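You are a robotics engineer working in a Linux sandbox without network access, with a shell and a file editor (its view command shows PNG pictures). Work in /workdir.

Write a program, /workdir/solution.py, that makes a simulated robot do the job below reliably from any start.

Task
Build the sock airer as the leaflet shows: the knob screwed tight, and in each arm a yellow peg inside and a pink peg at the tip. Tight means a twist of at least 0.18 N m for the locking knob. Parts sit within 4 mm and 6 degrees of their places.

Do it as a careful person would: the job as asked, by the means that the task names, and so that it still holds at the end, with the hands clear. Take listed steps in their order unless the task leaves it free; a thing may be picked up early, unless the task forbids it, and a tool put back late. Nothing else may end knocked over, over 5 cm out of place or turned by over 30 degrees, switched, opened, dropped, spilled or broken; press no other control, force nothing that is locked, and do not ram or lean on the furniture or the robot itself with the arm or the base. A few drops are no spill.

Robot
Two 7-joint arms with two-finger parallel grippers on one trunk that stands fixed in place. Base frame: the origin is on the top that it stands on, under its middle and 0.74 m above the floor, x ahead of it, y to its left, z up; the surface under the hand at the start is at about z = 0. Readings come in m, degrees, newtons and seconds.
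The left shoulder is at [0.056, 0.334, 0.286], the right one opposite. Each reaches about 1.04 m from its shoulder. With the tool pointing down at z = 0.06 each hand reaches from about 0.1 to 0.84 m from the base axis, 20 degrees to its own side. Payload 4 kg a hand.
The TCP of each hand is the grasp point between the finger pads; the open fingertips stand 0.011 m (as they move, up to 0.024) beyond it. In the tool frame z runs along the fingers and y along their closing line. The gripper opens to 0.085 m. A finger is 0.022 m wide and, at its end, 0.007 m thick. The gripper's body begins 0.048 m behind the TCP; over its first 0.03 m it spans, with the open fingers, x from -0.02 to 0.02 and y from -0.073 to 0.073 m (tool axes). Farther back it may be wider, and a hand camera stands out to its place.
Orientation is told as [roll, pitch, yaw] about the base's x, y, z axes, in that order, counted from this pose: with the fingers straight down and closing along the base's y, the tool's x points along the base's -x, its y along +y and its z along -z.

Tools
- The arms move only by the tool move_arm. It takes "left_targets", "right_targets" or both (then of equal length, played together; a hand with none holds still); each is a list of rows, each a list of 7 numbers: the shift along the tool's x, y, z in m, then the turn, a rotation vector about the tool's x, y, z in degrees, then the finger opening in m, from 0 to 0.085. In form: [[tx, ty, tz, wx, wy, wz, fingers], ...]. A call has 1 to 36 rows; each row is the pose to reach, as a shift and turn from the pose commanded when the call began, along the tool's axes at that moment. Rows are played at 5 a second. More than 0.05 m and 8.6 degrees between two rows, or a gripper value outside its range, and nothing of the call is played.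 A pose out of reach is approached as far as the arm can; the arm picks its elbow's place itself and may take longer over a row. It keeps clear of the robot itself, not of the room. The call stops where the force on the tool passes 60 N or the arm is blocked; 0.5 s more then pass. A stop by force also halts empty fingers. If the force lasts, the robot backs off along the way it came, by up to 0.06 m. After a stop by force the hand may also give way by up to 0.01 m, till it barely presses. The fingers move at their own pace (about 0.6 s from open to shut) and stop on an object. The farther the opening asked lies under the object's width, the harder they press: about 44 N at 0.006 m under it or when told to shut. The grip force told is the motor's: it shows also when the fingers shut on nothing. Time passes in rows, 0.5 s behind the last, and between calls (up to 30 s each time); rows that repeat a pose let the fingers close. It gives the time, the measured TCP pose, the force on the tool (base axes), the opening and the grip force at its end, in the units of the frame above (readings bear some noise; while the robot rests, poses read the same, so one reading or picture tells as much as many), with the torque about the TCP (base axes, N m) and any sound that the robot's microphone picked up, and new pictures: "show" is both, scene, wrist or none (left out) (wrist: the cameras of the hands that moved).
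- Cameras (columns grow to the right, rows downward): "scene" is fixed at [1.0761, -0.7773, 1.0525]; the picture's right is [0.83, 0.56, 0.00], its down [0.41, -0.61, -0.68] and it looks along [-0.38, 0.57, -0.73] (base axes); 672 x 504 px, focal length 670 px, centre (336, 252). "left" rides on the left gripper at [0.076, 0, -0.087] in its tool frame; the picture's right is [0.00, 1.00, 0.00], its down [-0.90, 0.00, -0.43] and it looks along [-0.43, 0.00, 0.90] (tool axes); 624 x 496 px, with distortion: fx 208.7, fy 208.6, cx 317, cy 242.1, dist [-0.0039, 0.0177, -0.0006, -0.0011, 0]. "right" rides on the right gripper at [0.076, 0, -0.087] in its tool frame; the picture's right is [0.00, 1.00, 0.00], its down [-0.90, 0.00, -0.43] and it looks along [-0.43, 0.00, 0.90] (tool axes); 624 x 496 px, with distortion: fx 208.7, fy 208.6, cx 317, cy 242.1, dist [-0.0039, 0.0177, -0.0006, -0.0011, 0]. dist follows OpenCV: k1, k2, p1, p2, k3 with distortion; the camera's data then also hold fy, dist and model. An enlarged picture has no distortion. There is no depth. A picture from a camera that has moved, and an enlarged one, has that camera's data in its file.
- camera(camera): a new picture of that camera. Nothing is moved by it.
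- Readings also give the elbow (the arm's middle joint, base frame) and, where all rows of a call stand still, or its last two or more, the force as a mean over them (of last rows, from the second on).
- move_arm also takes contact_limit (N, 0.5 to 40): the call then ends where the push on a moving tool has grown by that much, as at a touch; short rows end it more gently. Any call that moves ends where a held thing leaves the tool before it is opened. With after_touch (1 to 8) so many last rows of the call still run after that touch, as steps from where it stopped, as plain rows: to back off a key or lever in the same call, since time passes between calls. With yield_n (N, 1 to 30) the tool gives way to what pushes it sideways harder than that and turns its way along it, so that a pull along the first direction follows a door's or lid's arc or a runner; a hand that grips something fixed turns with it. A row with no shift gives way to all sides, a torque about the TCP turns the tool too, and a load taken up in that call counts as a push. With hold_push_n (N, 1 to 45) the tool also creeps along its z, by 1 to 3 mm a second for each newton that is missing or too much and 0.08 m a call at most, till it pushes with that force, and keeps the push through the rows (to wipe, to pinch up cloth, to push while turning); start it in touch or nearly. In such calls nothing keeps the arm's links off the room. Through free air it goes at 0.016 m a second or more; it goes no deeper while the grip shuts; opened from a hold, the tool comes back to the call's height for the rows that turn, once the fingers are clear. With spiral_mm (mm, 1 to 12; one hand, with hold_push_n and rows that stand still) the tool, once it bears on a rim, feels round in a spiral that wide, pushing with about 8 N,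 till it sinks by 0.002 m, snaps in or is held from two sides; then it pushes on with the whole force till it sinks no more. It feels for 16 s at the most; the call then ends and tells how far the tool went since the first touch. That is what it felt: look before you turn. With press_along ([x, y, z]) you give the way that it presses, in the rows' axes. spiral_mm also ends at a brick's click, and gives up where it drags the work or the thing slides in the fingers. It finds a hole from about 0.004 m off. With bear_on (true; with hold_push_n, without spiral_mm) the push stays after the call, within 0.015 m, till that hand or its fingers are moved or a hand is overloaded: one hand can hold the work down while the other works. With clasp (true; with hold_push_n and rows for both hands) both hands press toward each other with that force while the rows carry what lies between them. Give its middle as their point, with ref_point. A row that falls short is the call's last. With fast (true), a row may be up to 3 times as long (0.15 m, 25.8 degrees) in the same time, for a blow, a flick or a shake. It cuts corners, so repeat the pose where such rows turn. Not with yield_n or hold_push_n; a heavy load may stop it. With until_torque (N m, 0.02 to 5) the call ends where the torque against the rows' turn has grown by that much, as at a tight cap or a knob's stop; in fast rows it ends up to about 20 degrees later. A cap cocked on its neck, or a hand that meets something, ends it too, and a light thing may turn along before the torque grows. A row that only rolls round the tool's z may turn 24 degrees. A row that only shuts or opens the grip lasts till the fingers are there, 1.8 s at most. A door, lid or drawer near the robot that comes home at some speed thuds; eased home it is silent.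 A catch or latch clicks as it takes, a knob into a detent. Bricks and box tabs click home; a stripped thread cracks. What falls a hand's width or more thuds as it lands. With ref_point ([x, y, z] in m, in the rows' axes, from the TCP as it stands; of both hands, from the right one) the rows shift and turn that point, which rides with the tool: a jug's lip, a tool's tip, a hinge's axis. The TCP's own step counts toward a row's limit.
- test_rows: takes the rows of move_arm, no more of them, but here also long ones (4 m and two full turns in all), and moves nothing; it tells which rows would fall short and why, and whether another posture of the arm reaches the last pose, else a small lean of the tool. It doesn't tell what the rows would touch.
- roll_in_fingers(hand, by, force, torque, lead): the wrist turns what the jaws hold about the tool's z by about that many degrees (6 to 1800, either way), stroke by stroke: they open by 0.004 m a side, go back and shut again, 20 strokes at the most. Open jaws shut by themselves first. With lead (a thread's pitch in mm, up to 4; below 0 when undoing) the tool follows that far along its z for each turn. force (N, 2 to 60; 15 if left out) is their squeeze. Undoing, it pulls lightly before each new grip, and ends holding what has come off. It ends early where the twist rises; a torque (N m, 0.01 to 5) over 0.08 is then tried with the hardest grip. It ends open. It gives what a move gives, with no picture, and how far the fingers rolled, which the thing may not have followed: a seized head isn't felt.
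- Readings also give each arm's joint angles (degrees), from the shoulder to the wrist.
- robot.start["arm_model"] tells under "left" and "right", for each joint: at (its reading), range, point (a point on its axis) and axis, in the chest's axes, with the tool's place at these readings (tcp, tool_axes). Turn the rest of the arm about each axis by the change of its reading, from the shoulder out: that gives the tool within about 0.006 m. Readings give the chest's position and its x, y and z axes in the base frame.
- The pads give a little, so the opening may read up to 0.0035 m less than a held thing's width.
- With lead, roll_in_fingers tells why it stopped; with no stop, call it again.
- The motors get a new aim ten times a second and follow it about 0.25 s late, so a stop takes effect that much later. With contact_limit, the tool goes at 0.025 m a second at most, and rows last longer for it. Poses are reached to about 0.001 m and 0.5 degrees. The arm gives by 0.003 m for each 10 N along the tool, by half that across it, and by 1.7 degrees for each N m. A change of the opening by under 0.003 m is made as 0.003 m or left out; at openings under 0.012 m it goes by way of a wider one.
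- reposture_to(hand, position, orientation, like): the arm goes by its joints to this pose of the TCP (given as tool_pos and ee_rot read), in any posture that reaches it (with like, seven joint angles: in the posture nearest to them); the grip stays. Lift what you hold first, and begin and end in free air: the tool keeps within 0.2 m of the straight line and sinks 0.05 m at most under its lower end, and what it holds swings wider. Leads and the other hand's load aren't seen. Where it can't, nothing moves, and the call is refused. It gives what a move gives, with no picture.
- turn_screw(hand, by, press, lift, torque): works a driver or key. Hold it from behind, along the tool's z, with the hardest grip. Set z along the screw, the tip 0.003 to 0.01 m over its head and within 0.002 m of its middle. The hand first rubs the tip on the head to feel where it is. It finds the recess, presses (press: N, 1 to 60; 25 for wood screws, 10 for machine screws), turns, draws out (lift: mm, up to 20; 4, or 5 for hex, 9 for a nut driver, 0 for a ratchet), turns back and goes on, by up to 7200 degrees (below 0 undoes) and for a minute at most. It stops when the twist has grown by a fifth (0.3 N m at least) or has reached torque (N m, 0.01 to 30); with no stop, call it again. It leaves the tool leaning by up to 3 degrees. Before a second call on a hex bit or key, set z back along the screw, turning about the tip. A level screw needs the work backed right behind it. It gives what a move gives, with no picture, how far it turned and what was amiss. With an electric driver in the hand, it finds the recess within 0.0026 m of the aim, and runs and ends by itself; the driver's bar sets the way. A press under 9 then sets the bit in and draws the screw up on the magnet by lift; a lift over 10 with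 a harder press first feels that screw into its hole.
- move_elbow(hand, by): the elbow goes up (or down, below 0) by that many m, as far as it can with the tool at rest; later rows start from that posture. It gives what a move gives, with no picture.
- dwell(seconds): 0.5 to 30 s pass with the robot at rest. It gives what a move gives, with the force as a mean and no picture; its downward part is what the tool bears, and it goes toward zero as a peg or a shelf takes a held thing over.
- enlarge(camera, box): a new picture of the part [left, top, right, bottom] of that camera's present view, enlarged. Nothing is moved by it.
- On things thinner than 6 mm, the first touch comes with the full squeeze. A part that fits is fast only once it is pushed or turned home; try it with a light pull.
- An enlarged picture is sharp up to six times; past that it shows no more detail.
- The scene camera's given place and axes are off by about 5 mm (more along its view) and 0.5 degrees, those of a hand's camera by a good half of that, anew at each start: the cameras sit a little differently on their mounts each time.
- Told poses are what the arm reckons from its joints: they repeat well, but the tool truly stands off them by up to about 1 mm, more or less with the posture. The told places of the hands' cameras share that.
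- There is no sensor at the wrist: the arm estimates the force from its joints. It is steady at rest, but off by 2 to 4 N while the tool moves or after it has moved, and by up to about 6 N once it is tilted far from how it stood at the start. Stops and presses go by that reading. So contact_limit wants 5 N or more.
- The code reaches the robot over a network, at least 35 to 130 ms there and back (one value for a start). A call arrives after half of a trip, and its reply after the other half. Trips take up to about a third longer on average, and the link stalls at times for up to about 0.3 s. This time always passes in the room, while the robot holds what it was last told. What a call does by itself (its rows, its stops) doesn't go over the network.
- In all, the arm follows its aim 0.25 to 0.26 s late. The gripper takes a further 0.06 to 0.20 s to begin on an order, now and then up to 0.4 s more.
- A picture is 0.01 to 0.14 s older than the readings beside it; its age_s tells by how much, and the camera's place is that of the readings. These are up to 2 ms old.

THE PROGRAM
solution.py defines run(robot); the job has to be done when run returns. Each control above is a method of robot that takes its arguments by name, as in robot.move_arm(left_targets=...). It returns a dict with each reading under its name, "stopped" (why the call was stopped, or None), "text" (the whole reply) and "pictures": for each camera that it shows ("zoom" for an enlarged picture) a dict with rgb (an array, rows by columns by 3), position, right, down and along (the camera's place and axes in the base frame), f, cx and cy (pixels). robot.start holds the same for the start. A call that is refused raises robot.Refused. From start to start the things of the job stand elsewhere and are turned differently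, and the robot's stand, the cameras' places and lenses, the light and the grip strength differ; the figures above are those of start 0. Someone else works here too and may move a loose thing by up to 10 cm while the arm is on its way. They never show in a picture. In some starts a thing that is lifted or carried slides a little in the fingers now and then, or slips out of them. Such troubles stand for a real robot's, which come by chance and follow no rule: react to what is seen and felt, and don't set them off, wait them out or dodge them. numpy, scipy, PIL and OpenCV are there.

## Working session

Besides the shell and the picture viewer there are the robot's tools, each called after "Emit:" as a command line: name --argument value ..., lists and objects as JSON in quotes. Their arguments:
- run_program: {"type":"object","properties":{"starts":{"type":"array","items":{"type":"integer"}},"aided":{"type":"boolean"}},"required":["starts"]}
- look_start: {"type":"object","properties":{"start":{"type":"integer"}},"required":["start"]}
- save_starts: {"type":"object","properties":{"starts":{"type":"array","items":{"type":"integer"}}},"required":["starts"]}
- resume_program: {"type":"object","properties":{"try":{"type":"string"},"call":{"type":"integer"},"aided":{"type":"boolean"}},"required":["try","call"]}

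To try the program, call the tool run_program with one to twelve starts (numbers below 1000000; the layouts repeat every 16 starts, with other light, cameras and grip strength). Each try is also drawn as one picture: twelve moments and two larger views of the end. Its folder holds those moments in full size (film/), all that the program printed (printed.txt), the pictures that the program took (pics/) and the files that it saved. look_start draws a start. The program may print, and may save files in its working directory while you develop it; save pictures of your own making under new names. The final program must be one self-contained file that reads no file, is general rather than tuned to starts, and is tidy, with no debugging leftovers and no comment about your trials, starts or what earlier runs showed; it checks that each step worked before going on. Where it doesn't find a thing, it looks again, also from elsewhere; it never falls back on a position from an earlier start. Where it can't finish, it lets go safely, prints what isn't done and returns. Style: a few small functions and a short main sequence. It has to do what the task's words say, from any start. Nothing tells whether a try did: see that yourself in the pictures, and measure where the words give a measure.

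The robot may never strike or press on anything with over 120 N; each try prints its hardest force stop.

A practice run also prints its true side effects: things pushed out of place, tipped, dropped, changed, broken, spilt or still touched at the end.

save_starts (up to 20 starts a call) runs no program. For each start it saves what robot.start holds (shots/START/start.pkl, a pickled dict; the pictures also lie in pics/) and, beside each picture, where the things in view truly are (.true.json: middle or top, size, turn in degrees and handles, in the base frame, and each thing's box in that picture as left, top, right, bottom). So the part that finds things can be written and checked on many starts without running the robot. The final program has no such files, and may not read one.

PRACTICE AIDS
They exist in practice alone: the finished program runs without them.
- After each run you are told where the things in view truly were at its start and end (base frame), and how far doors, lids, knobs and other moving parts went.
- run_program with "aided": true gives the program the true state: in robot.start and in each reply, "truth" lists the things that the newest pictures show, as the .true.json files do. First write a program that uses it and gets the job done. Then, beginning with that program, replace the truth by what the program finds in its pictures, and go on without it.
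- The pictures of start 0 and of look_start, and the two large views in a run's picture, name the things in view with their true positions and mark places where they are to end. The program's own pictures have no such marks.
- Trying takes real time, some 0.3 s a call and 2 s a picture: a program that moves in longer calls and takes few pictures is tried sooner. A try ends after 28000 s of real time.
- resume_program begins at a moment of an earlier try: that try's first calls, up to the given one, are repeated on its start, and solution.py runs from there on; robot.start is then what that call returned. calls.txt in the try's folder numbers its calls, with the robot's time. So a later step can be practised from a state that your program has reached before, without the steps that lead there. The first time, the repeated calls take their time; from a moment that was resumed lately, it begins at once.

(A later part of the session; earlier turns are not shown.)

```bash
cd /workdir && cat src/40_hand.py src/45_parts.py
```

```text
# ---------------------------------------------------------------- hands

OPEN = 85
CAMERA = pose((0.076, 0, -0.087), np.c_[Y, unit([-0.903, 0, -0.43]), unit([-0.43, 0, 0.903])])


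class Trouble(Exception):
    """A step did not go as planned."""


class Slipped(Trouble):
    """The fingers have shut on nothing where they held a part."""


def back(T, distance):
    """The tool pose drawn back along the fingers."""
    return shifted(T, -distance * T[:3, 2])


def straight(A, B, step=0.045):
    """Rows on the straight way from pose A to pose B, without A."""
    length, angle = gap(A, B)
    count = max(1, int(np.ceil(max(length / step, angle / 8.2))))
    return [nudged(A, difference(B, A) * k / count) for k in range(1, count + 1)]


def swings(A, B):
    """Two ways from pose A to pose B that turn about the vertical, one each way round."""
    D = B[:3, :3] @ A[:3, :3].T
    yaw = np.degrees(np.arctan2(D[1, 0] - D[0, 1], D[0, 0] + D[1, 1]))
    rest = difference(pose(B[:3, 3], turn(Z, -yaw) @ B[:3, :3]), A)
    for angle in np.radians([yaw, yaw - np.copysign(360, yaw)]):
        count = 1 + int(max(np.linalg.norm(rest[:3]) / 0.04, np.hypot(angle, np.linalg.norm(rest[3:])) / 0.135))
        yield [nudged(nudged(A, rest * s), np.r_[0, 0, 0, 0, 0, angle * s]) for s in np.linspace(0, 1, count + 1)]


class Hand:
    """One arm with its gripper and its camera. Openings are in mm."""

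    def __init__(self, robot, readings, side):
        self.robot, self.readings, self.side = robot, readings, side
        self.kinematics, self.lens = Kinematics(robot.start, side), robot.start["pictures"][side]
        self.column = Body(COLUMN, pose(self.kinematics.shoulder * [1, 1, 0]))
        self.mount, self.white, self.calibrated = np.eye(4), np.ones(3), False
        self.asked, self.held, self.hold, self.other = OPEN, None, None, None

    def call(self, control, **arguments):
        reply = getattr(self.robot, control)(**arguments)
        self.readings.update(reply)
        if self.held:
            self.held.T = self.T @ self.hold
        return reply

    def read(self, name):
        return np.array(self.readings[f"{self.side}_{name}"], float)

    @property
    def T(self):
        return pose(self.read("tool_pos"), Rotation.from_euler("xyz", self.read("ee_rot"), True).as_matrix() @ DOWN)

    @property
    def opening(self):
        return int(np.clip(round(float(self.read("opening")) / MM), 0, OPEN))

    @property
    def force(self):
        return self.read("wrist_force")

    def limbs(self, q):
        """The forearm and the upper arm in a posture."""
        joints = self.kinematics.forward(q[None])[1][0]
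        shoulder, elbow, wrist = self.kinematics.shoulder, joints[3], joints[5]
        return [Body(FOREARM, pointing(elbow, wrist - elbow)), Body(UPPER_ARM, pointing(shoulder, elbow - shoulder))]

    @property
    def bodies(self):
        return [Body(gripper(self.opening), self.T), *self.limbs(self.read("joint angles")), self.column]

    def lookout(self, inward=-30, pitch=0):
        """A high pose ahead of the shoulder, turned toward the other hand by so many degrees."""
        ahead = turn(Z, inward if self.side == "right" else -inward)
        return pose(self.column.T[:3, 3] + ahead @ [0.42 + pitch / 500, 0, 0.36], ahead @ turn(Z, 180) @ DOWN @ turn(Y, pitch))

    @cached_property
    def parked_bodies(self):
        return [Body(gripper(OPEN), self.lookout()), *self.limbs(self.postures([self.lookout()])[0]), self.column]

    def take(self, part):
        """From now on the part rides with the tool, where it is now."""
        self.held, self.hold = part, inverse(self.T) @ part.T

    def play(self, poses, opening=None, **options):
        """Moves through the poses; gives the reason if the robot stopped on the way."""
        self.asked = self.asked if opening is None else min(opening, OPEN)
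        for first in range(0, len(poses), 36):
            rows = [[*map(float, np.r_[D[:3, 3], np.degrees(rotvec(D[:3, :3]))]), self.asked * MM]
                    for D in inverse(self.T) @ np.array(poses[first:first + 36])]
            stopped = self.call("move_arm", **{f"{self.side}_targets": rows}, **options)["stopped"]
            if self.held and self.opening < 4:
                raise Slipped("the part slipped out of the fingers")
            if stopped:
                return stopped
        return None

    def line(self, T, step=0.045, **options):
        return self.play(straight(self.T, T, step), **options)

    def trim(self, T):
        """Goes to a pose nearby and takes out the small error that a move leaves."""
        for _ in range(3):
            length, angle = gap(T, self.T)
            if length < 0.35 * MM and angle < 0.3:
                break
            self.line(T)

    def fingers(self, opening):
        self.play([self.T], opening)

    def postures(self, poses):
        """Postures that reach the first pose and go on to the others, the easiest first."""
        swivels = np.array([0.0, -20, 20, -40, 40, -65, 65])
        T = np.repeat(poses[0][None], len(swivels), axis=0)
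        first = q = self.kinematics.solve(T, swivels)
        margin = self.kinematics.margin(q, T)
        for following in poses[1:]:
            q = self.kinematics.settle(q, T := np.repeat(following[None], len(q), axis=0), 4)
            margin = np.minimum(margin, self.kinematics.margin(q, T))
        return [first[i] for i in np.argsort(np.abs(swivels) / 4 - np.minimum(margin, 20)) if margin[i] > 5]

    def room(self, T, q, obstacles, limit):
        """How far the arm and what it holds keep from the obstacles in a pose and posture."""
        moving = [Body(gripper(max(self.opening, self.asked)), T)] + ([self.held.at(T @ self.hold)] if self.held else [])
        return min(*(clearance(body, [*obstacles, self.column], limit) for body in moving),
                   *(clearance(body, obstacles, limit) for body in self.limbs(q)))

    def routes(self, goal):
        """Rows to the goal, over the things on the table or else direct, with the wrist kept in reach."""
        start, stretch = self.T, self.kinematics.stretch
        ends = stretch(np.array([start, goal]))
        for lead, height in itertools.product((0, 0.1), (0.23, 0.32, 0.42, 0.0)):
            first, last = (back(T, lead * (T[2, 3] < 0.2)) for T in (start, goal))
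            for swing in swings(*(shifted(T, Z * max(0, height - T[2, 3])) for T in (first, last))):
                way = [start]
                for T in (first, *self.kinematics.within(np.array(swing), min(0.3, *ends), max(0.69, *ends)), last):
                    if min(np.dot(gap(T, end), (1, MM)) for end in (way[-1], goal)) > 0.002:
                        way.append(T)
                yield [T for A, B in zip(way, [*way[1:], goal]) for T in straight(A, B)]

    def route(self, goal, obstacles, onward):
        """The first route on which the joints stay in range and nothing is touched, or None."""
        begin = self.read("joint angles")
        allowed = self.room(self.T, begin, obstacles, 0.012)
        for rows in self.routes(goal):
            poses = rows + [T for A, B in zip([goal, *onward], onward) for T in straight(A, B)]
            postures = [begin]
            for T in poses:
                postures.append(self.kinematics.settle(postures[-1][None], T[None], 2)[0])
            margins = self.kinematics.margin(np.array(postures), np.array([self.T, *poses]))
            if margins[1:].min() < min(3, margins[0] - 1) or np.abs(np.diff(postures, axis=0)).max() > 30:
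                continue
            least = min(allowed, self.room(goal, postures[len(rows)], obstacles, 0.012)) - 0.002
            if all(self.room(T, q, obstacles, 0.012) > max(least, min(0, allowed - 0.002)) for T, q in zip(rows, postures[1:])):
                return rows
        return None

    def travel(self, goal, things, opening=None, onward=()):
        """Goes to a pose in free air, in a posture from which the onward poses can be reached."""
        obstacles = [thing for thing in things if thing is not self.held] + self.other.bodies
        self.asked = self.asked if opening is None or self.held else min(opening, OPEN)
        rows = self.route(goal, obstacles, onward)
        if rows is None:
            self.change_posture(goal, obstacles, onward)
            rows = self.route(goal, obstacles, onward)
        if rows is None or self.play(rows) or gap(self.T, goal)[0] > 0.005:
            raise Trouble(f"the {self.side} hand found no way to its goal")

    def change_posture(self, goal, obstacles, onward):
        """Goes by the joints, high over the table, to a posture that suits the goal."""
        def high(T):
            return self.kinematics.within(shifted(T, Z * max(0, 0.36 - T[2, 3]))[None], 0.33, 0.66)[0]

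        self.play(self.route(high(self.T), obstacles, ()) or [])
        above = high(goal)
        for q in self.postures([above, goal, *onward]):
            if self.room(above, q, obstacles, 0.02) > 0.015:
                try:
                    self.call("reposture_to", hand=self.side, position=above[:3, 3].tolist(), like=q.tolist(),
                              orientation=Rotation.from_matrix(above[:3, :3] @ DOWN).as_euler("xyz", True).tolist())
                    return
                except self.robot.Refused:
                    continue

    def look(self, point=None, radius=1.0):
        """A picture of the surroundings of a point, or of all that the camera sees."""
        x, y, depth = Z if point is None else apply(inverse(self.T @ CAMERA @ self.mount), point)
        size, scale = np.array(self.lens["rgb"].shape[1::-1]), self.lens["f"] / max(depth, 0.02)
        half = size / size[1] * np.clip(np.inf if point is None else radius * scale, size[1] / 12, size[1] / 2)
        centre = np.clip([x * scale + self.lens["cx"], y * scale + self.lens["cy"]], half, size - half)
        reply = self.call("enlarge", camera=self.side, box=[int(v) for v in np.r_[centre - half, centre + half]])
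        return View(reply["pictures"]["zoom"], self.mount, self.white, self.bodies[:1] + self.other.bodies)

    def vantages(self, point, distance, things, pitches=(0, -25, 20, -45)):
        """Tool poses from which the camera sees a point clear of the fingers, the handiest first."""
        poses = []
        for yaw, pitch in itertools.product(range(0, 360, 30), pitches):
            R = turn(Z, yaw) @ DOWN @ turn(Y, pitch)
            poses.append(pose(point - R @ (distance * unit([-0.2, 0, 1]) + CAMERA[:3, 3]), R))
        poses = np.array(poses)
        cost = self.kinematics.strain(poses) + [gap(T, self.T)[1] / 60 for T in poses]
        obstacles = [thing for thing in things if thing not in (self.held, self.other.held)] + self.other.parked_bodies
        for i in np.argsort(cost)[:np.isfinite(cost).sum()]:
            if any(self.room(poses[i], q, obstacles, 0.02) > 0.015 for q in self.postures([poses[i]])[:2]):
                yield poses[i]
# ---------------------------------------------------------------- parts, their grips and their seats

Grasp = namedtuple("Grasp", "T width cost family")
Offset = namedtuple("Offset", "aside above angle spin")
Site = namedtuple("Site", "centre across up half_across half_up width cost")


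class Kind:
    """One kind of part, with lengths in mm.

    Spins are the turns that leave it the same. Entry is how far it goes into its seat, under a push of up to
    force newtons, and shorts are how far from home the hand may leave it. From there it is driven home
    with the fingertips at a point and an opening.
    """

    def __init__(self, name, solid, colour, count, spins, sites, entry, force, shorts, drive):
        self.name, self.solid, self.colour, self.count, self.sites = name, solid, colour, count, sites
        self.spins = [upright((0, 0, 0), 360 * k / spins) for k in range(spins)]
        self.entry, self.force, self.shorts, self.drive = entry * MM, force, np.array(shorts) * MM, drive

    @cached_property
    def grasps(self):
        """Tool poses in the part's frame: all round each pair of faces, with the pads at several depths.

        Those cost more in which the pads cover little, or the camera sees a peg end-on.
        """
        result = []
        for number, site in enumerate(self.sites):
            face = np.array([a * site.half_across * site.across + b * site.half_up * site.up
                             for a, b in itertools.product(np.linspace(-0.9, 0.9, 10), repeat=2)])
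            closing = np.cross(site.across, site.up)
            for angle, y in itertools.product(range(0, 360, 15), (1, -1)):
                z = turn(closing, angle) @ -site.up
                R = np.c_[np.cross(y * closing, z), y * closing, z]
                for aside, depth in itertools.product((0, -7, 7), (-1, 1.5, 3.5, 5.5, 8, 12)):
                    covered = np.mean((np.abs(face @ R[:, 0] - aside) < 11) & (face @ z < depth))
                    tcp = (site.centre + R @ [aside, 0, depth - fingertip(site.width)]) * MM
                    if covered > 0.28:
                        cost = site.cost + 4 * (1 - covered) ** 2 + 0.1 * abs(aside) + 0.02 * abs(depth - 5.5)
                        if self.solid is PEG:
                            cost += 2 * ramp(abs(unit(tcp + R @ CAMERA[:3, 3] + Z * 0.03)[2]), 0.9, 0.98)
                        result.append(Grasp(pose(tcp, R), round(site.width), cost, (number, angle, y)))
        return result

    @cached_property
    def grasp_table(self):
        return np.array([g.T for g in self.grasps]), np.array([g.cost for g in self.grasps])


def around(count, z, half_across, half_up, width, cost=0.0):
    """Gripping sites across a part's upright axis, in evenly spread directions."""
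    return [Site(Z * z, turn(Z, 180 * k / count) @ Y, Z, half_across, half_up, width, cost) for k in range(count)]


PEG_SITES = [Site(Z * 7.5, X, Z, 9.5, 6.5, 12, 0), Site(Z * 7.5, Y, Z, 5, 6.5, 21, 0.6),
             Site(Z * -16, X, Z, 6.5, 8, 8, 0.6), Site(Z * -16, Y, Z, 4, 8, 13, 0.6), Site(Z * -9, X, Y, 3.5, 2.7, 48, 4)]
ARM_SITES = [*(Site(X * x + Z * 5, X, Z, 11, 5, width, cost)
               for x, width, cost in ((8, 16, 1.5), (47, 19, 0), (68, 19, 0.8), (90, 19, 1.6))),
             *(Site(X * x + Z * 5, X, Y, 11, 9, 10, cost) for x, cost in ((22, 0.4), (47, 0), (70, 0.3), (94, 0.6))),
             *(Site(X * x + Z * 5, X, turn(X, roll) @ Z, 11, 1.5, 21.5, 4) for x in (47, 68) for roll in (-28, 28)),
             *around(2, -11, 5, 7, 10, 1.5)]
KNOB_SITES = around(6, 15, 3, 7, 33) + around(6, 2, 3, 2, 54, 1.5)

HUBS = Kind("hub", HUB, "blue", 1, 6, around(3, 17, 8, 9, 61.5), 25.8, 10, [0], ((0, 0, 26), 20))
ARMS = Kind("arm", ARM, None, 6, 1, ARM_SITES, 21, 9, [0], ((6, 0, 10), 0))
KNOBS = Kind("locking knob", KNOB, "blue", 1, 12, KNOB_SITES, 13.8, 6, [7.8], ((0, 0, 12), 48))
YELLOW_PEGS = Kind("yellow peg", PEG, "yellow", 6, 2, PEG_SITES, 33, 24, [0, 9], ((0, 0, 15), 0))
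PINK_PEGS = Kind("pink peg", PEG, "pink", 6, 2, PEG_SITES, 33, 24, [0, 9], ((0, 0, 15), 0))
KINDS = [HUBS, ARMS, KNOBS, YELLOW_PEGS, PINK_PEGS]


class Part(Body):
    def __init__(self, kind, T):
        super().__init__(kind.solid, T, kind.colour)
        self.kind, self.mishaps = kind, 0


class Seat:
    """A place for a part on the body that takes it: a position in mm and a turn, in that body's frame."""

    def __init__(self, kind, holder, position, yaw=0.0):
        self.kind, self.holder, self.part, self.home, self.drives = kind, holder, None, False, 0
        self.place = upright((0, 0, 0), yaw) @ pose(np.array(position) * MM)

    @property
    def T(self):
        return self.holder.T @ self.place

    def offset(self, T):
        """How a part at a pose stands to the seat: metres aside, metres above, degrees turned, and the nearest spin."""
        spin = min(self.kind.spins, key=lambda spin: gap(T, self.T @ spin)[1])
        shift = T[:3, 3] - self.T[:3, 3]
        return Offset(np.linalg.norm(shift[:2]), shift[2], tilt_of(T) if self.kind is KNOBS else gap(T, self.T @ spin)[1], spin)
```

```bash
cd /workdir && cat src/50_search.py src/60_plan.py
```

```text
# ---------------------------------------------------------------- searching pictures for things

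def outline(corners, step, closed=True):
    """For each side of a counter-clockwise polygon in mm: points along it, and the way that it faces."""
    corners = np.array(corners, float)[:, :2]
    return [(np.linspace(a, b, 2 * int(np.ceil(np.linalg.norm(b - a) / step)) + 1)[1::2] * MM,
             np.degrees(np.arctan2(a[0] - b[0], b[1] - a[1])))
            for a, b in zip(corners, np.roll(corners, -1, axis=0)[:None if closed else -1])]


class Chart:
    """The views laid flat at one height: for 24 directions, how surely the tone falls that way in each cell."""

    def __init__(self, views, blocking, z, centre, half, cell, slack):
        x, y = (np.arange(c - h, c + h, cell) for c, h in zip(centre, half))
        self.cell, self.grid = cell, np.stack(np.broadcast_arrays(x[:, None], y, z), axis=2)
        total, weight = np.zeros((24, len(x), len(y)), np.float32), np.full((len(x), len(y)), 1e-3, np.float32)
        for view in views:
            uv = view.project(self.grid)
            free = view.shows(uv) * (1 - sample(view.cover([*view.hands, *blocking], 0.004).astype(np.float32), uv))
            free *= unit(view.eye - self.grid)[..., 2] ** 3
            tone = sample(view.tone, uv)
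            fall = -cv2.Sobel(tone, -1, 0, 1) / 8, -cv2.Sobel(tone, -1, 1, 0) / 8
            size = np.hypot(*fall) + 1e-6
            sure = size ** 2 / (size ** 2 + 0.05 ** 2)
            for k, angle in enumerate(np.radians(np.arange(0, 360, 15), dtype=np.float32)):
                aligned = ramp((fall[0] * np.cos(angle) + fall[1] * np.sin(angle)) / size, 0.88, 0.97)
                total[k] += free * cv2.dilate(sure * aligned, np.ones((slack, slack)))
            weight += free
        self.edges = total / weight

    def matches(self, sides, yaws, apart, count):
        """The places and turns at which an outline fits best, as (score, pose)."""
        pad = int(max(np.linalg.norm(points, axis=1).max() for points, _ in sides) / self.cell) + 2
        edges, (rows, columns) = np.pad(self.edges, ((0, 0), (pad, pad), (pad, pad))), self.edges.shape[1:]
        best, turned = np.zeros((2, rows, columns), np.float32)
        for yaw in yaws:
            score = 0
            for points, facing in sides:
                layer = edges[round((facing + yaw) / 15) % 24]
                cells = np.rint(points @ turn(Z, yaw)[:2, :2].T / self.cell).astype(int) + pad
                score = score + np.sqrt(sum(layer[i:i + rows, j:j + columns] for i, j in cells) / len(cells))
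            turned[score > best] = yaw
            best = np.maximum(best, score)
        smooth, found = cv2.GaussianBlur(best, (0, 0), 1.2), []
        for _ in range(count):
            at = np.unravel_index(smooth.argmax(), smooth.shape)
            found.append((best[at] / len(sides), upright(self.grid[at] * [1, 1, 0], turned[at])))
            smooth[np.linalg.norm(self.grid - self.grid[at], axis=2) < apart] = 0
        return found


Fixture = namedtuple("Fixture", "solid sides yaws flips")
FIXTURES = {
    "leaflet": Fixture(LEAFLET, outline([(-20, -212), (0, -210), (0, -70), (0, 70), (0, 210), (-20, 212)], 16, False),
                       range(-100, 101, 2), [0]),
    "stand": Fixture(STAND, outline(lathe((80, 0)), 30), [0], [0]),
    "peg tray": Fixture(PEG_TRAY, outline(rect(-138.5, 138.5, 113.5, 0), 25), range(0, 180, 2), [0, 180]),
    "arm tray": Fixture(ARM_TRAY, outline(rect(-148.5, 148.5, 98.5, 0), 25), range(0, 180, 2), [0, 180]),
}


def standing(mm, degrees):
    """Stiffness of the prior on a thing that stands on the table."""
    return spring((mm, mm, 0.3), (0.1, 0.1, degrees))


def find_fixture(fixture, chart, views, others):
    """The best fit of a fixture among the places where the chart shows its outline."""
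    starts = [T @ upright((0, 0, 0), flip) for _, T in chart.matches(fixture.sides, fixture.yaws, 0.03, 3)
              for flip in fixture.flips]
    return best_fit(Body(fixture.solid, starts[0]), starts, views, others, standing(10, 5), 6.0)


BAR_SIDES = outline([(-56, -8), (0, -8), (56, -8), (56, 8), (0, 8), (-56, 8)], 8)
UPRIGHT = np.array([turn(Z, yaw) for yaw in range(0, 180, 4)])
ATTITUDES = np.array([turn(Z, yaw) @ turn(Y, pitch) @ turn(Z, roll) for pitch in range(0, 181, 15)
                      for yaw in range(0, 360 if pitch % 180 else 1, 15) for roll in range(0, 180, 15)])


def blobs(view, colour, known):
    """The patches of a colour that no known body explains, each as its pixels, with their area in mm2."""
    labels, _ = ndimage.label(view.mask(colour) & ~view.cover([*view.hands, *known], 0.002))
    patches = [np.c_[x, y] for y, x in ndimage.value_indices(labels, ignore_value=0).values()]
    return [(uv, len(uv) / view.pixels_per_mm(view.ground(uv.mean(axis=0), 0.03)) ** 2) for uv in patches]


def sightings(kind, view, known, centre):
    """Rough poses at which a wide view may show a part of this kind, the likeliest first."""
    if kind.colour:
        least, most = (25, 2500) if kind.solid is PEG else (500, 12000)
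        spots = [view.ground(uv.mean(axis=0), 0.03) for uv, area in blobs(view, kind.colour, known) if least < area < most]
        spots = sorted(spots, key=lambda spot: np.linalg.norm(spot - centre))
        return [pose(spot) for spot in spots if np.linalg.norm(spot - centre) < 0.35]
    chart = Chart([view], known, 0.025, centre[:2], (0.3, 0.3), 0.0025, 5)
    return [shifted(T, Z * 0.025) for score, T in chart.matches(BAR_SIDES, range(0, 180, 3), 0.025, 10) if score > 0.6]


def along_ray(view, point, z):
    return view.ground(view.project(point), z)


def bar_guesses(view, rough, others):
    """Poses of an arm that is seen as a light bar: the best for either end first and for each face up."""
    lies = [*itertools.product((-30, 0, 30), (-25, 0, 25), [0.02]), (0, 0, 0.009), (0, 0, 0.033), (0, -12, 0.02), (0, 12, 0.02)]
    for end, face in itertools.product((0, 180), (0, 90, 180, 270)):
        slid = []
        for (roll, pitch, z), yaw in itertools.product(lies, (-4, 0, 4)):
            R = rough[:3, :3] @ turn(Z, end + yaw) @ turn(Y, pitch) @ turn(X, face + roll)
            slid += slide(Body(ARM, pose(along_ray(view, rough[:3, 3], z), R) @ pose((-0.0504, 0, -0.005))), view, others, 12.5)
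        yield from (found.T for found in sorted(slid, key=lambda found: -found.evidence)[:3])


def patch_at(view, colour, point, others):
    """The pixels of the patch of a colour that lies at a point."""
    patches = [uv for uv, area in blobs(view, colour, [body for body in others if body.colour == colour]) if area > 20]
    return min(patches, key=lambda uv: np.linalg.norm(uv - view.project(point), axis=1).min() - 0.1 * np.sqrt(len(uv)),
               default=np.zeros((0, 2)))


def patch_guesses(kind, view, patch, attitudes, count):
    """Poses of a part, in some of the given attitudes, whose outline would be like that of a patch."""
    sight = pointing(view.eye, view.rays(patch.mean(axis=0)))
    angles = np.radians(np.arange(0, 360, 15))
    ways = np.c_[np.cos(angles), np.sin(angles)]
    rays = view.rays(patch) @ sight[:3, :3]
    seen = ((rays[:, :2] / rays[:, 2:]) @ ways.T).max(axis=0)
    corners = kind.solid.corners[ConvexHull(kind.solid.corners).vertices] - kind.solid.middle
    turned = corners @ attitudes.transpose(0, 2, 1)
    model = (turned @ (sight[:3, :2] @ ways.T)).max(axis=1)
    resting = (0.004 - turned[..., 2].min(axis=1) - view.eye[2]) / sight[2, 2]
    distance = np.minimum(model.mean(axis=1) / seen.mean(), resting + 0.004)
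    misfit = seen * distance[:, None] - model
    shift = misfit @ ways / (len(ways) / 2)
    misfit = np.sqrt(np.mean((misfit - shift @ ways.T) ** 2, axis=1)) + 0.01 * np.abs(resting - distance)
    for _ in range(count):
        i = misfit.argmin()
        yield pose(apply(sight, np.r_[shift[i], distance[i]]), attitudes[i]) @ pose(-kind.solid.middle)
        for spin in kind.spins:
            misfit[np.einsum("nij,ij->n", attitudes, attitudes[i] @ spin[:3, :3]) > 1 + 2 * np.cos(np.radians(22))] = np.inf


def resting_fit(part, view, others):
    """Fits a loose part, and again at the distance from the camera at which it rests on what lies beneath."""
    part = part.at(fit(part, [view], others, spring((4, 4, 8), 12, view.T[:3, :3]), 2.0).T)
    ray = unit(part.middle - view.eye) * MM
    depth = min(range(-9, 10), key=lambda d: abs(clearance(part.at(shifted(part.T, d * ray)), others, 0.01)) / MM + 0.3 * abs(d))
    return fit(part.at(shifted(part.T, depth * ray)), [view], others, spring((4, 4, 1), 6, view.T[:3, :3]), 1.5)


def slot_fits(peg, view, patch, others):
    """The fit of a peg in the slot of the peg holder that its patch is seen at, if there is one."""
    head = view.ground(patch.mean(axis=0), (HOLDER_TOP + 8) * MM)
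    slots = [tray.T @ upright(np.r_[slot, HOLDER_TOP] * MM, 90) for tray in others if tray.solid is PEG_TRAY for slot in SLOTS]
    return [refit(peg.at(T), view, others, spring((3, 3, 0.3), (1, 1, 5)), 5)
            for T in slots if np.linalg.norm(head - apply(T, Z * 0.008)) < 0.01]


def identify(kind, view, rough, others, likely=None):
    """The best fit of a part of this kind to what an enlarged view shows at a rough place or a likely pose."""
    def resting(starts):
        fits = (resting_fit(part.at(T), view, others) for T in starts)
        return [found for found in fits if clearance(part.at(found.T), others, 0) > -0.005
                and (kind.colour or found.seen > 140 and found.weakest > 0.42)]

    part = Part(kind, rough)
    patch = patch_at(view, kind.colour, rough[:3, 3], others) if kind.colour else None
    if kind.colour and not len(patch):
        return Fit(rough)
    for found in slot_fits(part, view, patch, others) if kind.solid is PEG else ():
        if found.score > 0.42 and found.covered > 0.85:
            return found
    fits = [] if likely is None else resting([refit(part.at(likely), view, others, spring(4, 5), 6).T])
    if not any(found.score > 0.82 and found.covered > 0.9 for found in fits):
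        fits += resting([*patch_guesses(kind, view, patch, UPRIGHT, 2), *patch_guesses(kind, view, patch, ATTITUDES, 12)]
                        if kind.colour else bar_guesses(view, rough, others))
    return max(fits, key=lambda found: found.evidence * (1.3 if tilt_of(found.T) < 6 else 1), default=Fit(rough))
# ---------------------------------------------------------------- planning grips

HOVER, TIGHTEST, ROOMY = 0.06, 0.7 * MM, 4 * MM
Fingers = namedtuple("Fingers", "cost opening")
Pickup = namedtuple("Pickup", "cost part hand grasp opening away")
Delivery = namedtuple("Delivery", "cost seat spin opening short")
Handover = namedtuple("Handover", "cost grasp opening release place")


def cheapest(bounds, option_at):
    """The cheapest option that holds up, given an array of lower bounds on the options' costs."""
    best = None
    for flat in np.argsort(bounds, axis=None):
        index = np.unravel_index(flat, bounds.shape)
        if bounds[index] >= (best.cost if best else np.inf):
            break
        option = option_at(*index)
        if option and (best is None or option.cost < best.cost):
            best = option
    return best


@lru_cache(maxsize=None)
def sound(kind, index):
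    """Whether in one of a kind's grasps nothing but the pads touches the part."""
    grasp = kind.grasps[index]
    return clearance(Body(gripper(grasp.width + 2), pose(Z) @ grasp.T), [Body(kind.solid, pose(Z))], MM) > 0.2 * MM


def finger_room(T, width, part, others, spares=(14, 9, 5)):
    """The opening at which the fingers best get to a grip on a part and away again, if there is one."""
    def least(opening, bodies, distances):
        return min(clearance(Body(gripper(min(opening, OPEN)), back(T, d)), bodies, ROOMY) for d in distances)

    shut, way, options = least(width, others, [0]), (0, 0.008, 0.018, 0.035, HOVER), []
    for spare in spares if shut > TIGHTEST else ():
        room = min(shut, least(width + spare, others, way))
        if room > TIGHTEST and least(width + spare, [part], way[1:4]) > TIGHTEST:
            options.append(Fingers(3 * ramp(-room, -ROOMY, -TIGHTEST) + ramp(-spare, -14, -5) ** 2 * 2, width + spare))
            if room == shut:
                break
    return min(options, default=None)


def way_out(T, width, part, others):
    """The poses by which a gripped part comes free: aside if something lies on it, up, and back. None if it is stuck."""
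    hold, loose = inverse(T) @ part.T, [body for body in others if isinstance(body, Part)]
    touching = clearance(part, loose, ROOMY)
    for aside in (T, *(shifted(T, turn(Z, way) @ (0.016, 0, 0.0015)) for way in range(0, 360, 45) if touching < ROOMY)):
        if aside is not T and clearance(part.at(aside @ hold), others, ROOMY) < 0.5 * MM:
            continue
        for rise in (0.04, 0.012):
            rising = [shifted(aside, Z * rise * share) for share in (0.15, 0.4, 1)]
            drawing = [back(rising[-1], HOVER * share) for share in (0.15, 0.4, 1)]
            if (all(clearance(part.at(P @ hold), loose, 0) > min(0, touching) - 0.5 * MM for P in rising)
                    and all(clearance(part.at(P @ hold), others, ROOMY) > TIGHTEST for P in drawing)
                    and all(clearance(Body(gripper(width), P), others, ROOMY) > TIGHTEST for P in [aside, *rising, *drawing])):
                return [aside, rising[-1], drawing[-1]]
    return None


def limbs_clear(hand, poses, others):
    """The limbs in the first posture that goes through the poses and keeps them off the others, or None."""
    others = [body for body in others if body is not hand.column]
    for q in hand.postures(poses)[:3]:
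        limbs = hand.limbs(q)
        if all(clearance(limb, others, 0.02) > 0.015 for limb in limbs):
            return limbs
    return None


def turning_cost(T, poses):
    """A small cost for how far the tool has to turn from a pose to each of some others."""
    return np.arccos(np.clip((np.einsum("ij,nij->n", T[:3, :3], poses[:, :3, :3]) - 1) / 2, -1, 1)) / 6


def failure_cost(T, poses):
    """A cost for gripping near a pose at which a grip has failed, and more for gripping in the same way."""
    distance = np.linalg.norm(poses[:, :3, 3] - T[:3, 3], axis=1)
    alike = (poses[:, :3, 2] @ T[:3, 2] > 0.98) & (np.abs(poses[:, :3, 1] @ T[:3, 1]) > 0.95)
    return 1.0 * (distance < 0.03) + 3.0 * (alike & (distance < 0.015))


class Planner:
    """Chooses how parts of one kind get from where they lie to the free seats, the farthest seat first."""

    def __init__(self, room, kind):
        self.room, self.kind = room, kind
        source = np.mean([part.middle for part in room.lying(kind)] or [room.stand.middle], axis=0)
        shoulder = min((hand.kinematics.shoulder for hand in room.hands), key=lambda s: np.linalg.norm(s - source))
        seats = sorted(room.free_seats(kind), key=lambda seat: -np.linalg.norm(seat.T[:3, 3] - shoulder))
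        self.targets = [(seat, spin, 0.8 * rank) for rank, seat in enumerate(seats) for spin in kind.spins]
        self.deliveries = {}

    def obstacles(self, hand, part):
        return [*self.room.besides(part), *hand.other.parked_bodies, hand.column]

    def delivery_bounds(self, hand, grips):
        """For tool poses in the part's frame, a lower bound on the cost of bringing it to each target."""
        return np.array([hand.kinematics.strain(seat.T @ spin @ grips) + rank for seat, spin, rank in self.targets]).T

    def delivery_to(self, hand, part, grip, width, seat, spin, cost=0.0):
        """How a part held in a grip goes into a seat: all the way or, a peg, nearly so."""
        others = self.obstacles(hand, part)
        for short in self.kind.shorts:
            placed = part.at(shifted(seat.T @ spin, Z * short))
            T = placed.T @ grip
            fingers = finger_room(T, width, placed, others)
            if (fingers and all(clearance(Body(gripper(width), shifted(T, Z * z)), others, ROOMY) > TIGHTEST for z in (0.015, 0.035))
                    and limbs_clear(hand, [shifted(T, Z * 0.07), T, back(T, HOVER)], others)):
                return Delivery(cost + fingers.cost + 300 * (short - self.kind.shorts[0]), seat, spin, fingers.opening, short)
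        return None

    def delivery(self, hand, part, grip, width):
        """The best way into any seat for a part held in a grip, if there is one."""
        bounds = self.delivery_bounds(hand, grip[None])[0]
        return cheapest(bounds, lambda i: self.delivery_to(hand, part, grip, width, *self.targets[i][:2], bounds[i]))

    def grasp_delivery(self, hand, part, index):
        if (hand, index) not in self.deliveries:
            grasp = self.kind.grasps[index]
            self.deliveries[hand, index] = self.delivery(hand, part, grasp.T, grasp.width)
        return self.deliveries[hand, index]

    def meeting(self, giver, part, given, taken):
        """A pose of the part high over the table at which both hands reach their grips on it."""
        apart = unit(taken[:3, 2] - given[:3, 2])
        between = unit(np.cross(apart, np.cross(taken[:3, 2] + given[:3, 2] + 0.01 * given[:3, 0], apart)))
        across = Y * np.sign(giver.kinematics.shoulder[1])
        R = np.c_[across, -Z, np.cross(across, -Z)] @ np.array([apart, between, np.cross(apart, between)])
        things = self.room.besides(part)
        for pitch, x, yaw, z in itertools.product((0, -30, 30, -60, 60), (0.5, 0.42), (0, -25, 25), (0.27, 0.36)):
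            place = pose((x, 0, z), turn(Z, yaw) @ turn(Y, pitch) @ R) @ pose(-(given[:3, 3] + taken[:3, 3]) / 2)
            bodies = []
            for hand, T in ((giver, place @ given), (giver.other, place @ taken)):
                limbs = limbs_clear(hand, [back(T, HOVER), T], things + bodies)
                if limbs is None or clearance(Body(gripper(OPEN), T), things, 0.04) < 0.03:
                    break
                bodies += [*limbs, Body(gripper(OPEN), T)]
            else:
                return place
        return None

    def handover(self, giver, part, given, width):
        """How the other hand takes over a part that is held in a grip, in a way that suits a seat."""
        def option_at(index):
            grasp, aloft = self.kind.grasps[index], part.at(pose(Z))
            G, T = aloft.T @ given, aloft.T @ grasp.T
            taking = sound(self.kind, index) and finger_room(T, grasp.width, aloft, [Body(gripper(width), G)], (20, 14))
            giving = taking and finger_room(G, width, aloft, [Body(gripper(grasp.width), T)], (14, 9))
            delivery = giving and self.grasp_delivery(giver.other, part, index)
            place = self.meeting(giver, part, given, grasp.T) if delivery else None
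            if place is not None:
                return Handover(grasp.cost + taking.cost + giving.cost + delivery.cost, grasp, taking.opening, giving.opening, place)
            return None

        grips, costs = self.kind.grasp_table
        bounds = costs + self.delivery_bounds(giver.other, grips).min(axis=1)
        crowded = (grips[:, :3, 2] @ given[:3, 2] > 0.6) | (np.linalg.norm(grips[:, :3, 3] - given[:3, 3], axis=1) < 0.02)
        bounds[crowded] = np.inf
        bounds[bounds > np.sort(bounds)[min(250, len(bounds) - 1)]] = np.inf
        return cheapest(bounds + 0.7, option_at)

    def pickup(self, parts, stay=None):
        """The best grip on any of the parts; stay is a hand that hovers over one and should go on from there."""
        grips, costs = self.kind.grasp_table
        hands = self.room.hands
        reaching = np.array([[costs + hand.kinematics.strain(part.T @ grips) + 0.5 * (hand is not self.room.busy)
                              + turning_cost(hand.T, part.T @ grips) * (40 if hand is stay else 1) + 4 * (stay is hand.other)
                              + sum(failure_cost(T, part.T @ grips) for T in self.room.failed_grips)
                              for hand in hands] for part in parts])

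        @lru_cache(maxsize=None)
        def lifting(p, h, g):
            part, hand, grasp = parts[p], hands[h], self.kind.grasps[g]
            T, others = part.T @ grasp.T, self.obstacles(hand, part)
            fingers = sound(self.kind, g) and finger_room(T, grasp.width, part, others)
            away = fingers and way_out(T, grasp.width, part, others)
            if away and limbs_clear(hand, [back(T, HOVER), T, away[-1]], others):
                return Pickup(reaching[p, h, g] + fingers.cost, part, hand, grasp, fingers.opening, away)
            return None

        def direct(p, h, g):
            onward = lifting(p, h, g) and self.grasp_delivery(hands[h], parts[p], g)
            return onward and lifting(p, h, g)._replace(cost=lifting(p, h, g).cost + onward.cost)

        def passed(p, h, g):
            grasp = self.kind.grasps[g]
            if not lifting(p, h, g) or (p, h, grasp.family) in tried:
                return None
            tried.add((p, h, grasp.family))
            onward = self.handover(hands[h], parts[p], grasp.T, grasp.width)
            return onward and lifting(p, h, g)._replace(cost=lifting(p, h, g).cost + onward.cost + 4)

        tried = set()
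        best = cheapest(reaching + [self.delivery_bounds(hand, grips).min(axis=1) for hand in hands], direct)
        if best is None or best.cost > 9:
            bounds = reaching + 7
            other = cheapest(np.where(bounds < (best.cost if best else np.inf), bounds, np.inf), passed)
            best = min(filter(None, (best, other)), key=lambda option: option.cost, default=None)
        return best
```

```bash
cd /workdir && cat src/70_room.py
```

```text
# ---------------------------------------------------------------- what stands where

HOME, HOME_WHEN_DRIVEN = 2.2 * MM, 3.2 * MM
TRAYS = {"arm tray": [ARMS], "peg tray": [HUBS, KNOBS, YELLOW_PEGS, PINK_PEGS]}


def credible(body, found):
    return found.score > (0.42 if body.solid is PEG else 0.55) and found.seen > 35


class Room:
    """The hands, and the things on the table as they were last seen."""

    def __init__(self, robot):
        readings = dict(robot.start)
        self.hands = left, right = Hand(robot, readings, "left"), Hand(robot, readings, "right")
        left.other, right.other, self.busy = right, left, left
        self.fixtures, self.loose, self.seats = {}, [], []
        self.leads, self.failed_grips, self.surveys, self.stale = [], [], 0, True

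    @property
    def stand(self):
        return self.fixtures["stand"]

    @property
    def things(self):
        return [*self.fixtures.values(), *self.loose, *self.seated(*KINDS)]

    def besides(self, *bodies):
        return [thing for thing in self.things if thing not in bodies]

    def lying(self, kind):
        return [part for part in self.loose if part.kind is kind]

    def seated(self, *kinds):
        return [seat.part for seat in self.seats if seat.kind in kinds and seat.part]

    def doubted(self, part):
        return sum(np.linalg.norm(T[:3, 3] - part.middle) < 0.03 for T in self.failed_grips) > 1

    def unseen(self, kind):
        """How many parts of a kind are neither on the airer nor known to lie somewhere."""
        return kind.count - len(self.seated(kind)) - sum(not self.doubted(part) for part in self.lying(kind))

    def unfinished(self, kind):
        return kind.count - sum(seat.home for seat in self.seats if seat.kind is kind)

    def free_seats(self, kind):
        return [seat for seat in self.seats if seat.kind is kind and not seat.part]

    def add_seats(self, kind):
        """Notes the seats that the parts fitted so far offer to a kind."""
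        if kind is HUBS or kind is KNOBS:
            self.seats.append(Seat(kind, self.stand, (0, 0, COLLAR_TOP + (HUB_HEIGHT + BAR_HEIGHT) * (kind is KNOBS))))
        elif kind is ARMS:
            self.seats += [Seat(kind, *self.seated(HUBS), (SOCKET_RADIUS, 0, HUB_HEIGHT), 60 * k) for k in range(6)]
        else:
            hole = INNER_HOLE if kind is YELLOW_PEGS else OUTER_HOLE
            self.seats += [Seat(kind, arm, (hole, 0, BAR_HEIGHT)) for arm in self.seated(ARMS)]

    def move(self, body, T):
        """Gives a body of the airer a new place and heading; what sits on it goes along."""
        T = levelled(T, body.T[2, 3])
        for seat in self.seats:
            if seat.holder is body and seat.part:
                self.move(seat.part, T @ inverse(body.T) @ seat.part.T)
        body.T = T

    def park(self, hand):
        if gap(hand.T, hand.lookout())[0] > 0.01:
            hand.travel(hand.lookout(), self.things)

    def go(self, hand, T, opening=None, onward=()):
        """Takes one hand to a pose, with the other out of its way."""
        self.park(hand.other)
        self.busy = hand
        hand.travel(T, self.things, opening, onward)

    def view_from(self, point, distance, choice=0, **options):
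        """Brings a camera near a point, from another side for each choice, and gives its hand."""
        def handiness(hand):
            return bool(hand.held), abs(np.linalg.norm(hand.kinematics.shoulder - point) - 0.5)

        for hand in sorted(self.hands, key=handiness):
            vantages = list(itertools.islice(hand.vantages(point, distance, self.things, **options), 3 * choice + 1))
            if vantages:
                self.go(hand, vantages[-1], OPEN)
                return hand
        raise Trouble("no camera gets there")


def find_fixtures(room):
    """Looks over the whole table with both hands for the leaflet, the stand and the trays."""
    views, found = [], {}
    for stops in (((0, 0), (35, 0), (35, 25)), ((-30, 0), (15, 25), (55, 0))):
        for hand, stop in itertools.product(room.hands, stops):
            room.go(hand, hand.lookout(*stop))
            views.append(hand.look())
        chart, found = Chart(views, (), 0.008, (0.45, 0), (0.48, 0.76), 0.004, 3), {}
        for name, fixture in FIXTURES.items():
            best = find_fixture(fixture, chart, views, [*found.values(), *room.seated(*KINDS)])
            if best.score > 0.35:
                found[name] = Body(fixture.solid, levelled(best.T, 0))
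        if len(found) == len(FIXTURES):
            break
    moved = {name: body for name, body in found.items()
             if name not in room.fixtures or gap(body.T, room.fixtures[name].T)[0] > 0.008}
    if "stand" in moved and "stand" in room.fixtures:
        follow_stand(room, moved.pop("stand").T[:3, 3])
    room.fixtures.update(moved)
    if "stand" not in room.fixtures:
        raise Trouble("the stand is not to be seen")


def follow_stand(room, position):
    """Moves the airer to where its stand is now seen, and measures how it has turned."""
    def evidence(yaw):
        motion = room.stand.T @ upright((0, 0, 0), yaw) @ inverse(room.stand.T)
        return sum(found.evidence for part in room.seated(HUBS, ARMS) for found in slide(part.at(motion @ part.T), view, (), 2.5))

    room.move(room.stand, pose(position, room.stand.T[:3, :3]))
    top = apply(room.stand.T, Z * 0.13)
    view = room.view_from(top, 0.26).look(top, 0.14)
    room.move(room.stand, refit(room.stand, view, room.seated(*KINDS), standing(5, 0.1), 8).T)
    room.move(room.stand, room.stand.T @ upright((0, 0, 0), max(sorted(range(-30, 30), key=abs), key=evidence)))


def measure_hexagon(room, views):
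    """Turns the bare stand as its hexagon shows in the views."""
    T = room.stand.T
    starts = [T @ upright((0, 0, 0), yaw) for yaw in range(-30, 30, 10)]
    found = best_fit(Body(HEXAGON, T), starts, views, [Body(STUD, T), *room.loose], standing(1, 10), 1.0)
    if found.score > 0.5:
        room.move(room.stand, upright(T[:3, 3], yaw_of(found.T)))


def white_of(stand, views):
    """The colour that the stand's white foot has in the views, of brightness one."""
    points = apply(stand.T, lathe((35, 14), (50, 13), (65, 11)) * MM)
    colours = np.vstack([sample(view.image, view.project(points)[None])[0][
        view.shows(view.project(points)) & ~hidden(points, view.eye, view.hands, 0.005)] for view in views])
    colours = colours[(colours.max(axis=1) < 245) & (np.ptp(colours, axis=1) < 0.25 * colours.max(axis=1))]
    return np.median(colours / colours.mean(axis=1, keepdims=True), axis=0) if len(colours) > 10 else np.ones(3)


def calibrate_camera(room, hand):
    """Measures the stand from three sides, and with it how the hand's camera sits and how it tints."""
    point, views, sides = apply(room.stand.T, Z * 0.125), [], []
    for apart in (0, 100, 100, 50, 50):
        vantages = (T for T in hand.vantages(point, 0.2, room.things) if all(gap(T, B)[1] > apart for B in sides))
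        if len(sides) < 3 and (T := next(vantages, None)) is not None:
            room.go(hand, T)
            sides.append(T)
            views.append(hand.look(point, 0.06))
    if not views:
        raise Trouble("no camera gets to the stand")
    mount, T = calibrate(room.stand, views, spring((10, 10, 0.2), 0.05))
    if fit(room.stand.at(T), views, (), standing(0.1, 0.1), 0.4).score < 0.55:
        raise Trouble("the stand is not where it was")
    room.move(room.stand, T)
    hand.mount, hand.white, hand.calibrated = mount, white_of(room.stand, views), True
    measure_hexagon(room, views)


def explore(room, point, kinds, choice):
    """Looks at the table round a point and notes the parts of these kinds that are not yet known."""
    hand = room.view_from(point, 0.36, choice)
    wide = hand.look()
    for tray in (room.fixtures[name] for name in TRAYS if name in room.fixtures):
        if np.linalg.norm(tray.middle - point) < 0.15:
            found = refit(tray, hand.look(tray.middle, 0.16), room.besides(tray), standing(5, 2), 8)
            tray.T = levelled(found.T, 0) if found.score > 0.35 else tray.T
    for kind in kinds:
        known = [body for body in room.things if body.solid is LEAFLET or getattr(body, "kind", None) is kind]
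        for rough in sightings(kind, wide, known, point) if room.unseen(kind) > 0 else ():
            if room.unseen(kind) > 0:
                found = identify(kind, hand.look(rough[:3, 3], kind.solid.radius + 0.018), rough, room.things)
                part = Part(kind, found.T)
                if credible(part, found) and clearance(part, room.loose, 0) > -0.004:
                    room.loose.append(part)


def get_bearings(room):
    """Finds the fixtures, and at first also how the cameras sit."""
    room.stale = True
    find_fixtures(room)
    for hand in room.hands[::-1]:
        if not hand.calibrated:
            calibrate_camera(room, hand)


def survey(room, kind):
    """Finds the loose parts anew: in the trays, where they were last seen and, till one of a kind is found, all over."""
    leads, room.leads = room.leads + [part.middle for part in room.loose], []
    room.loose, choice, room.surveys, room.stale = [], room.surveys % 3, room.surveys + 1, False
    grid = np.array([(x, y, 0) for x in (0.22, 0.45, 0.68) for y in (-0.5, -0.25, 0, 0.25, 0.5)])
    grid = sorted(grid, key=lambda point: np.linalg.norm(point - [*leads, room.stand.middle][0]))
    places = [(room.fixtures[name].middle, kinds, False) for name, kinds in TRAYS.items() if name in room.fixtures]
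    places += [(point * [1, 1, 0], KINDS, False) for point in leads] + [(point, [kind], True) for point in grid]
    visited = []
    for point, kinds, afield in places:
        kinds = [other for other in kinds if room.unseen(other) > 0
                 and not any(other in seen and np.linalg.norm(point - there) < 0.1 for there, seen in visited)]
        if kinds and not (afield and room.unseen(kind) < room.unfinished(kind)):
            visited.append((point, kinds))
            with contextlib.suppress(Trouble):
                explore(room, point, kinds, choice)


def measure_loose(room, hand, part):
    """Looks at a lying part from close by, unless the airer hides it from there."""
    view, others = hand.look(part.middle, part.solid.radius + 0.018), room.besides(part)
    if fit(part, [view], others, spring(0.1, 0.1), 0.2).seen < 45:
        return
    found = identify(part.kind, view, upright(part.middle, yaw_of(part.T)), others, part.T)
    if not credible(part, found) or clearance(part.at(found.T), [body for body in room.loose if body is not part], 0) < -0.004:
        raise Trouble(f"the {part.kind.name} is not where it was")
    part.T = found.T


def held_fit(part, tool, opening, view, others):
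    """Fits a part in the fingers: as it was held or, where that fails to explain the view, slid and swung between the pads."""
    R, pads = tool[:3, :3], apply(tool, Z * (fingertip(opening) - 6) * MM)
    found = refit(part, view, others, spring((2, 1.5, 2), (1.5, 3, 1.5), R), 4)
    if found.score > (0.55 if part.colour else 0.7) and found.covered > 0.9:
        return found
    poses = [swung(part.T, pads, R[:, 1], way * angle) for way in (1, -1) for angle in range(6, 97, 6)]
    poses += [swung(part.T, part.middle, part.T[:3, 0], angle) for angle in (-28, 28) if part.kind is ARMS]
    moved = refit(part, view, others, spring((3, 1.5, 3), 3, R), 10, poses)
    return moved if moved.evidence > found.evidence + 4 else found


def measure_held(room, hand, looking=None):
    """Looks how the part sits in a hand's fingers, with that hand's camera or another's; tells whether it is seen there."""
    part = hand.held
    view = (looking or hand).look(part.middle, part.solid.radius + 0.015)
    found = held_fit(part, hand.T, hand.opening, view, room.besides(part))
    seen = found.score > (0.45 if part.colour else 0.55) and found.covered > 0.8
    if seen:
        part.T = found.T
        hand.take(part)
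    return seen


def measure_seat(room, hand, seat):
    """Looks at the body that offers a seat; tells whether it was found about where it should be."""
    holder, before = seat.holder, seat.T[:3, 3]
    view = hand.look(before + Z * seat.kind.entry * (holder is room.stand), 0.035 if holder is room.stand else 0.05)
    stiffness = spring((2, 2, 0.7), (0.5, 0.5, 0.1 if holder is room.stand else 2))
    found = refit(holder, view, room.besides(holder), stiffness, 6)
    if not credible(holder, found):
        return False
    T = upright(apply(found.T, seat.place[:3, 3]), yaw_of(found.T)) @ pose(-seat.place[:3, 3])
    room.move(room.stand, shifted(room.stand.T, apply(T, seat.place[:3, 3]) - before))
    room.move(holder, T)
    if seat.kind is HUBS and not seat.part:
        measure_hexagon(room, [view])
    return True


def seated_fit(part, home, view, others):
    """Fits a part that stands in its seat, at home or higher."""
    fits = []
    for height in (part.T[2, 3] - home[2, 3], *np.arange(0, part.kind.entry, 0.008)):
        fits.append(refit(part.at(shifted(home, Z * height)), view, others, spring((0.7, 0.7, 5), (2, 3, 3)), 5))
        if fits[-1].score > 0.75 and fits[-1].covered > 0.95:
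            break
    return max(fits, key=lambda found: found.evidence)


def inspect(room, hand, seat):
    """Looks how a part sits in its seat, if need be from other sides, and notes whether it is home."""
    part, seat.home = seat.part, False
    for choice in range(3):
        hand = room.view_from(seat.T[:3, 3], 0.2, choice - 1, pitches=(-25, -40)) if choice else hand
        measure_seat(room, hand, seat)
        home = seat.T @ seat.offset(part.T).spin
        found = seated_fit(part, home, hand.look(part.middle, part.solid.radius + 0.015), room.besides(part))
        offset = seat.offset(found.T)
        if credible(part, found) and found.covered > 0.85 and offset.aside < 0.004 and offset.above > -0.005:
            seat.home = offset.above < (HOME_WHEN_DRIVEN if seat.drives else HOME) and offset.angle < 8
            part.T = levelled(found.T, home[2, 3]) if seat.home else found.T
            return hand
    room.leads.append(part.middle)
    seat.part, seat.drives = None, 0
    raise Trouble(f"the {part.kind.name} is not in its seat")


def review(room):
    """Looks down on the airer, notes how its arms stand and inspects every part that is not plainly there."""
    top = apply(room.stand.T, Z * 0.14)
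    hand = room.view_from(top, 0.25)
    view, doubtful = hand.look(top, 0.135), []
    for seat in room.seats:
        if seat.part and seat.kind is not HUBS:
            poses = [swung(seat.part.T, top, Z, angle) for angle in (-6, -3, 3, 6) if seat.kind is ARMS]
            found = refit(seat.part, view, room.besides(seat.part), spring((3, 3, 1), (1, 3, 3)), 6, poses)
            if not credible(seat.part, found):
                doubtful.append(seat)
            elif seat.kind is ARMS:
                room.move(seat.part, found.T)
    for seat in doubtful:
        inspect(room, room.view_from(seat.T[:3, 3], 0.2, pitches=(-25, -40)), seat)
```

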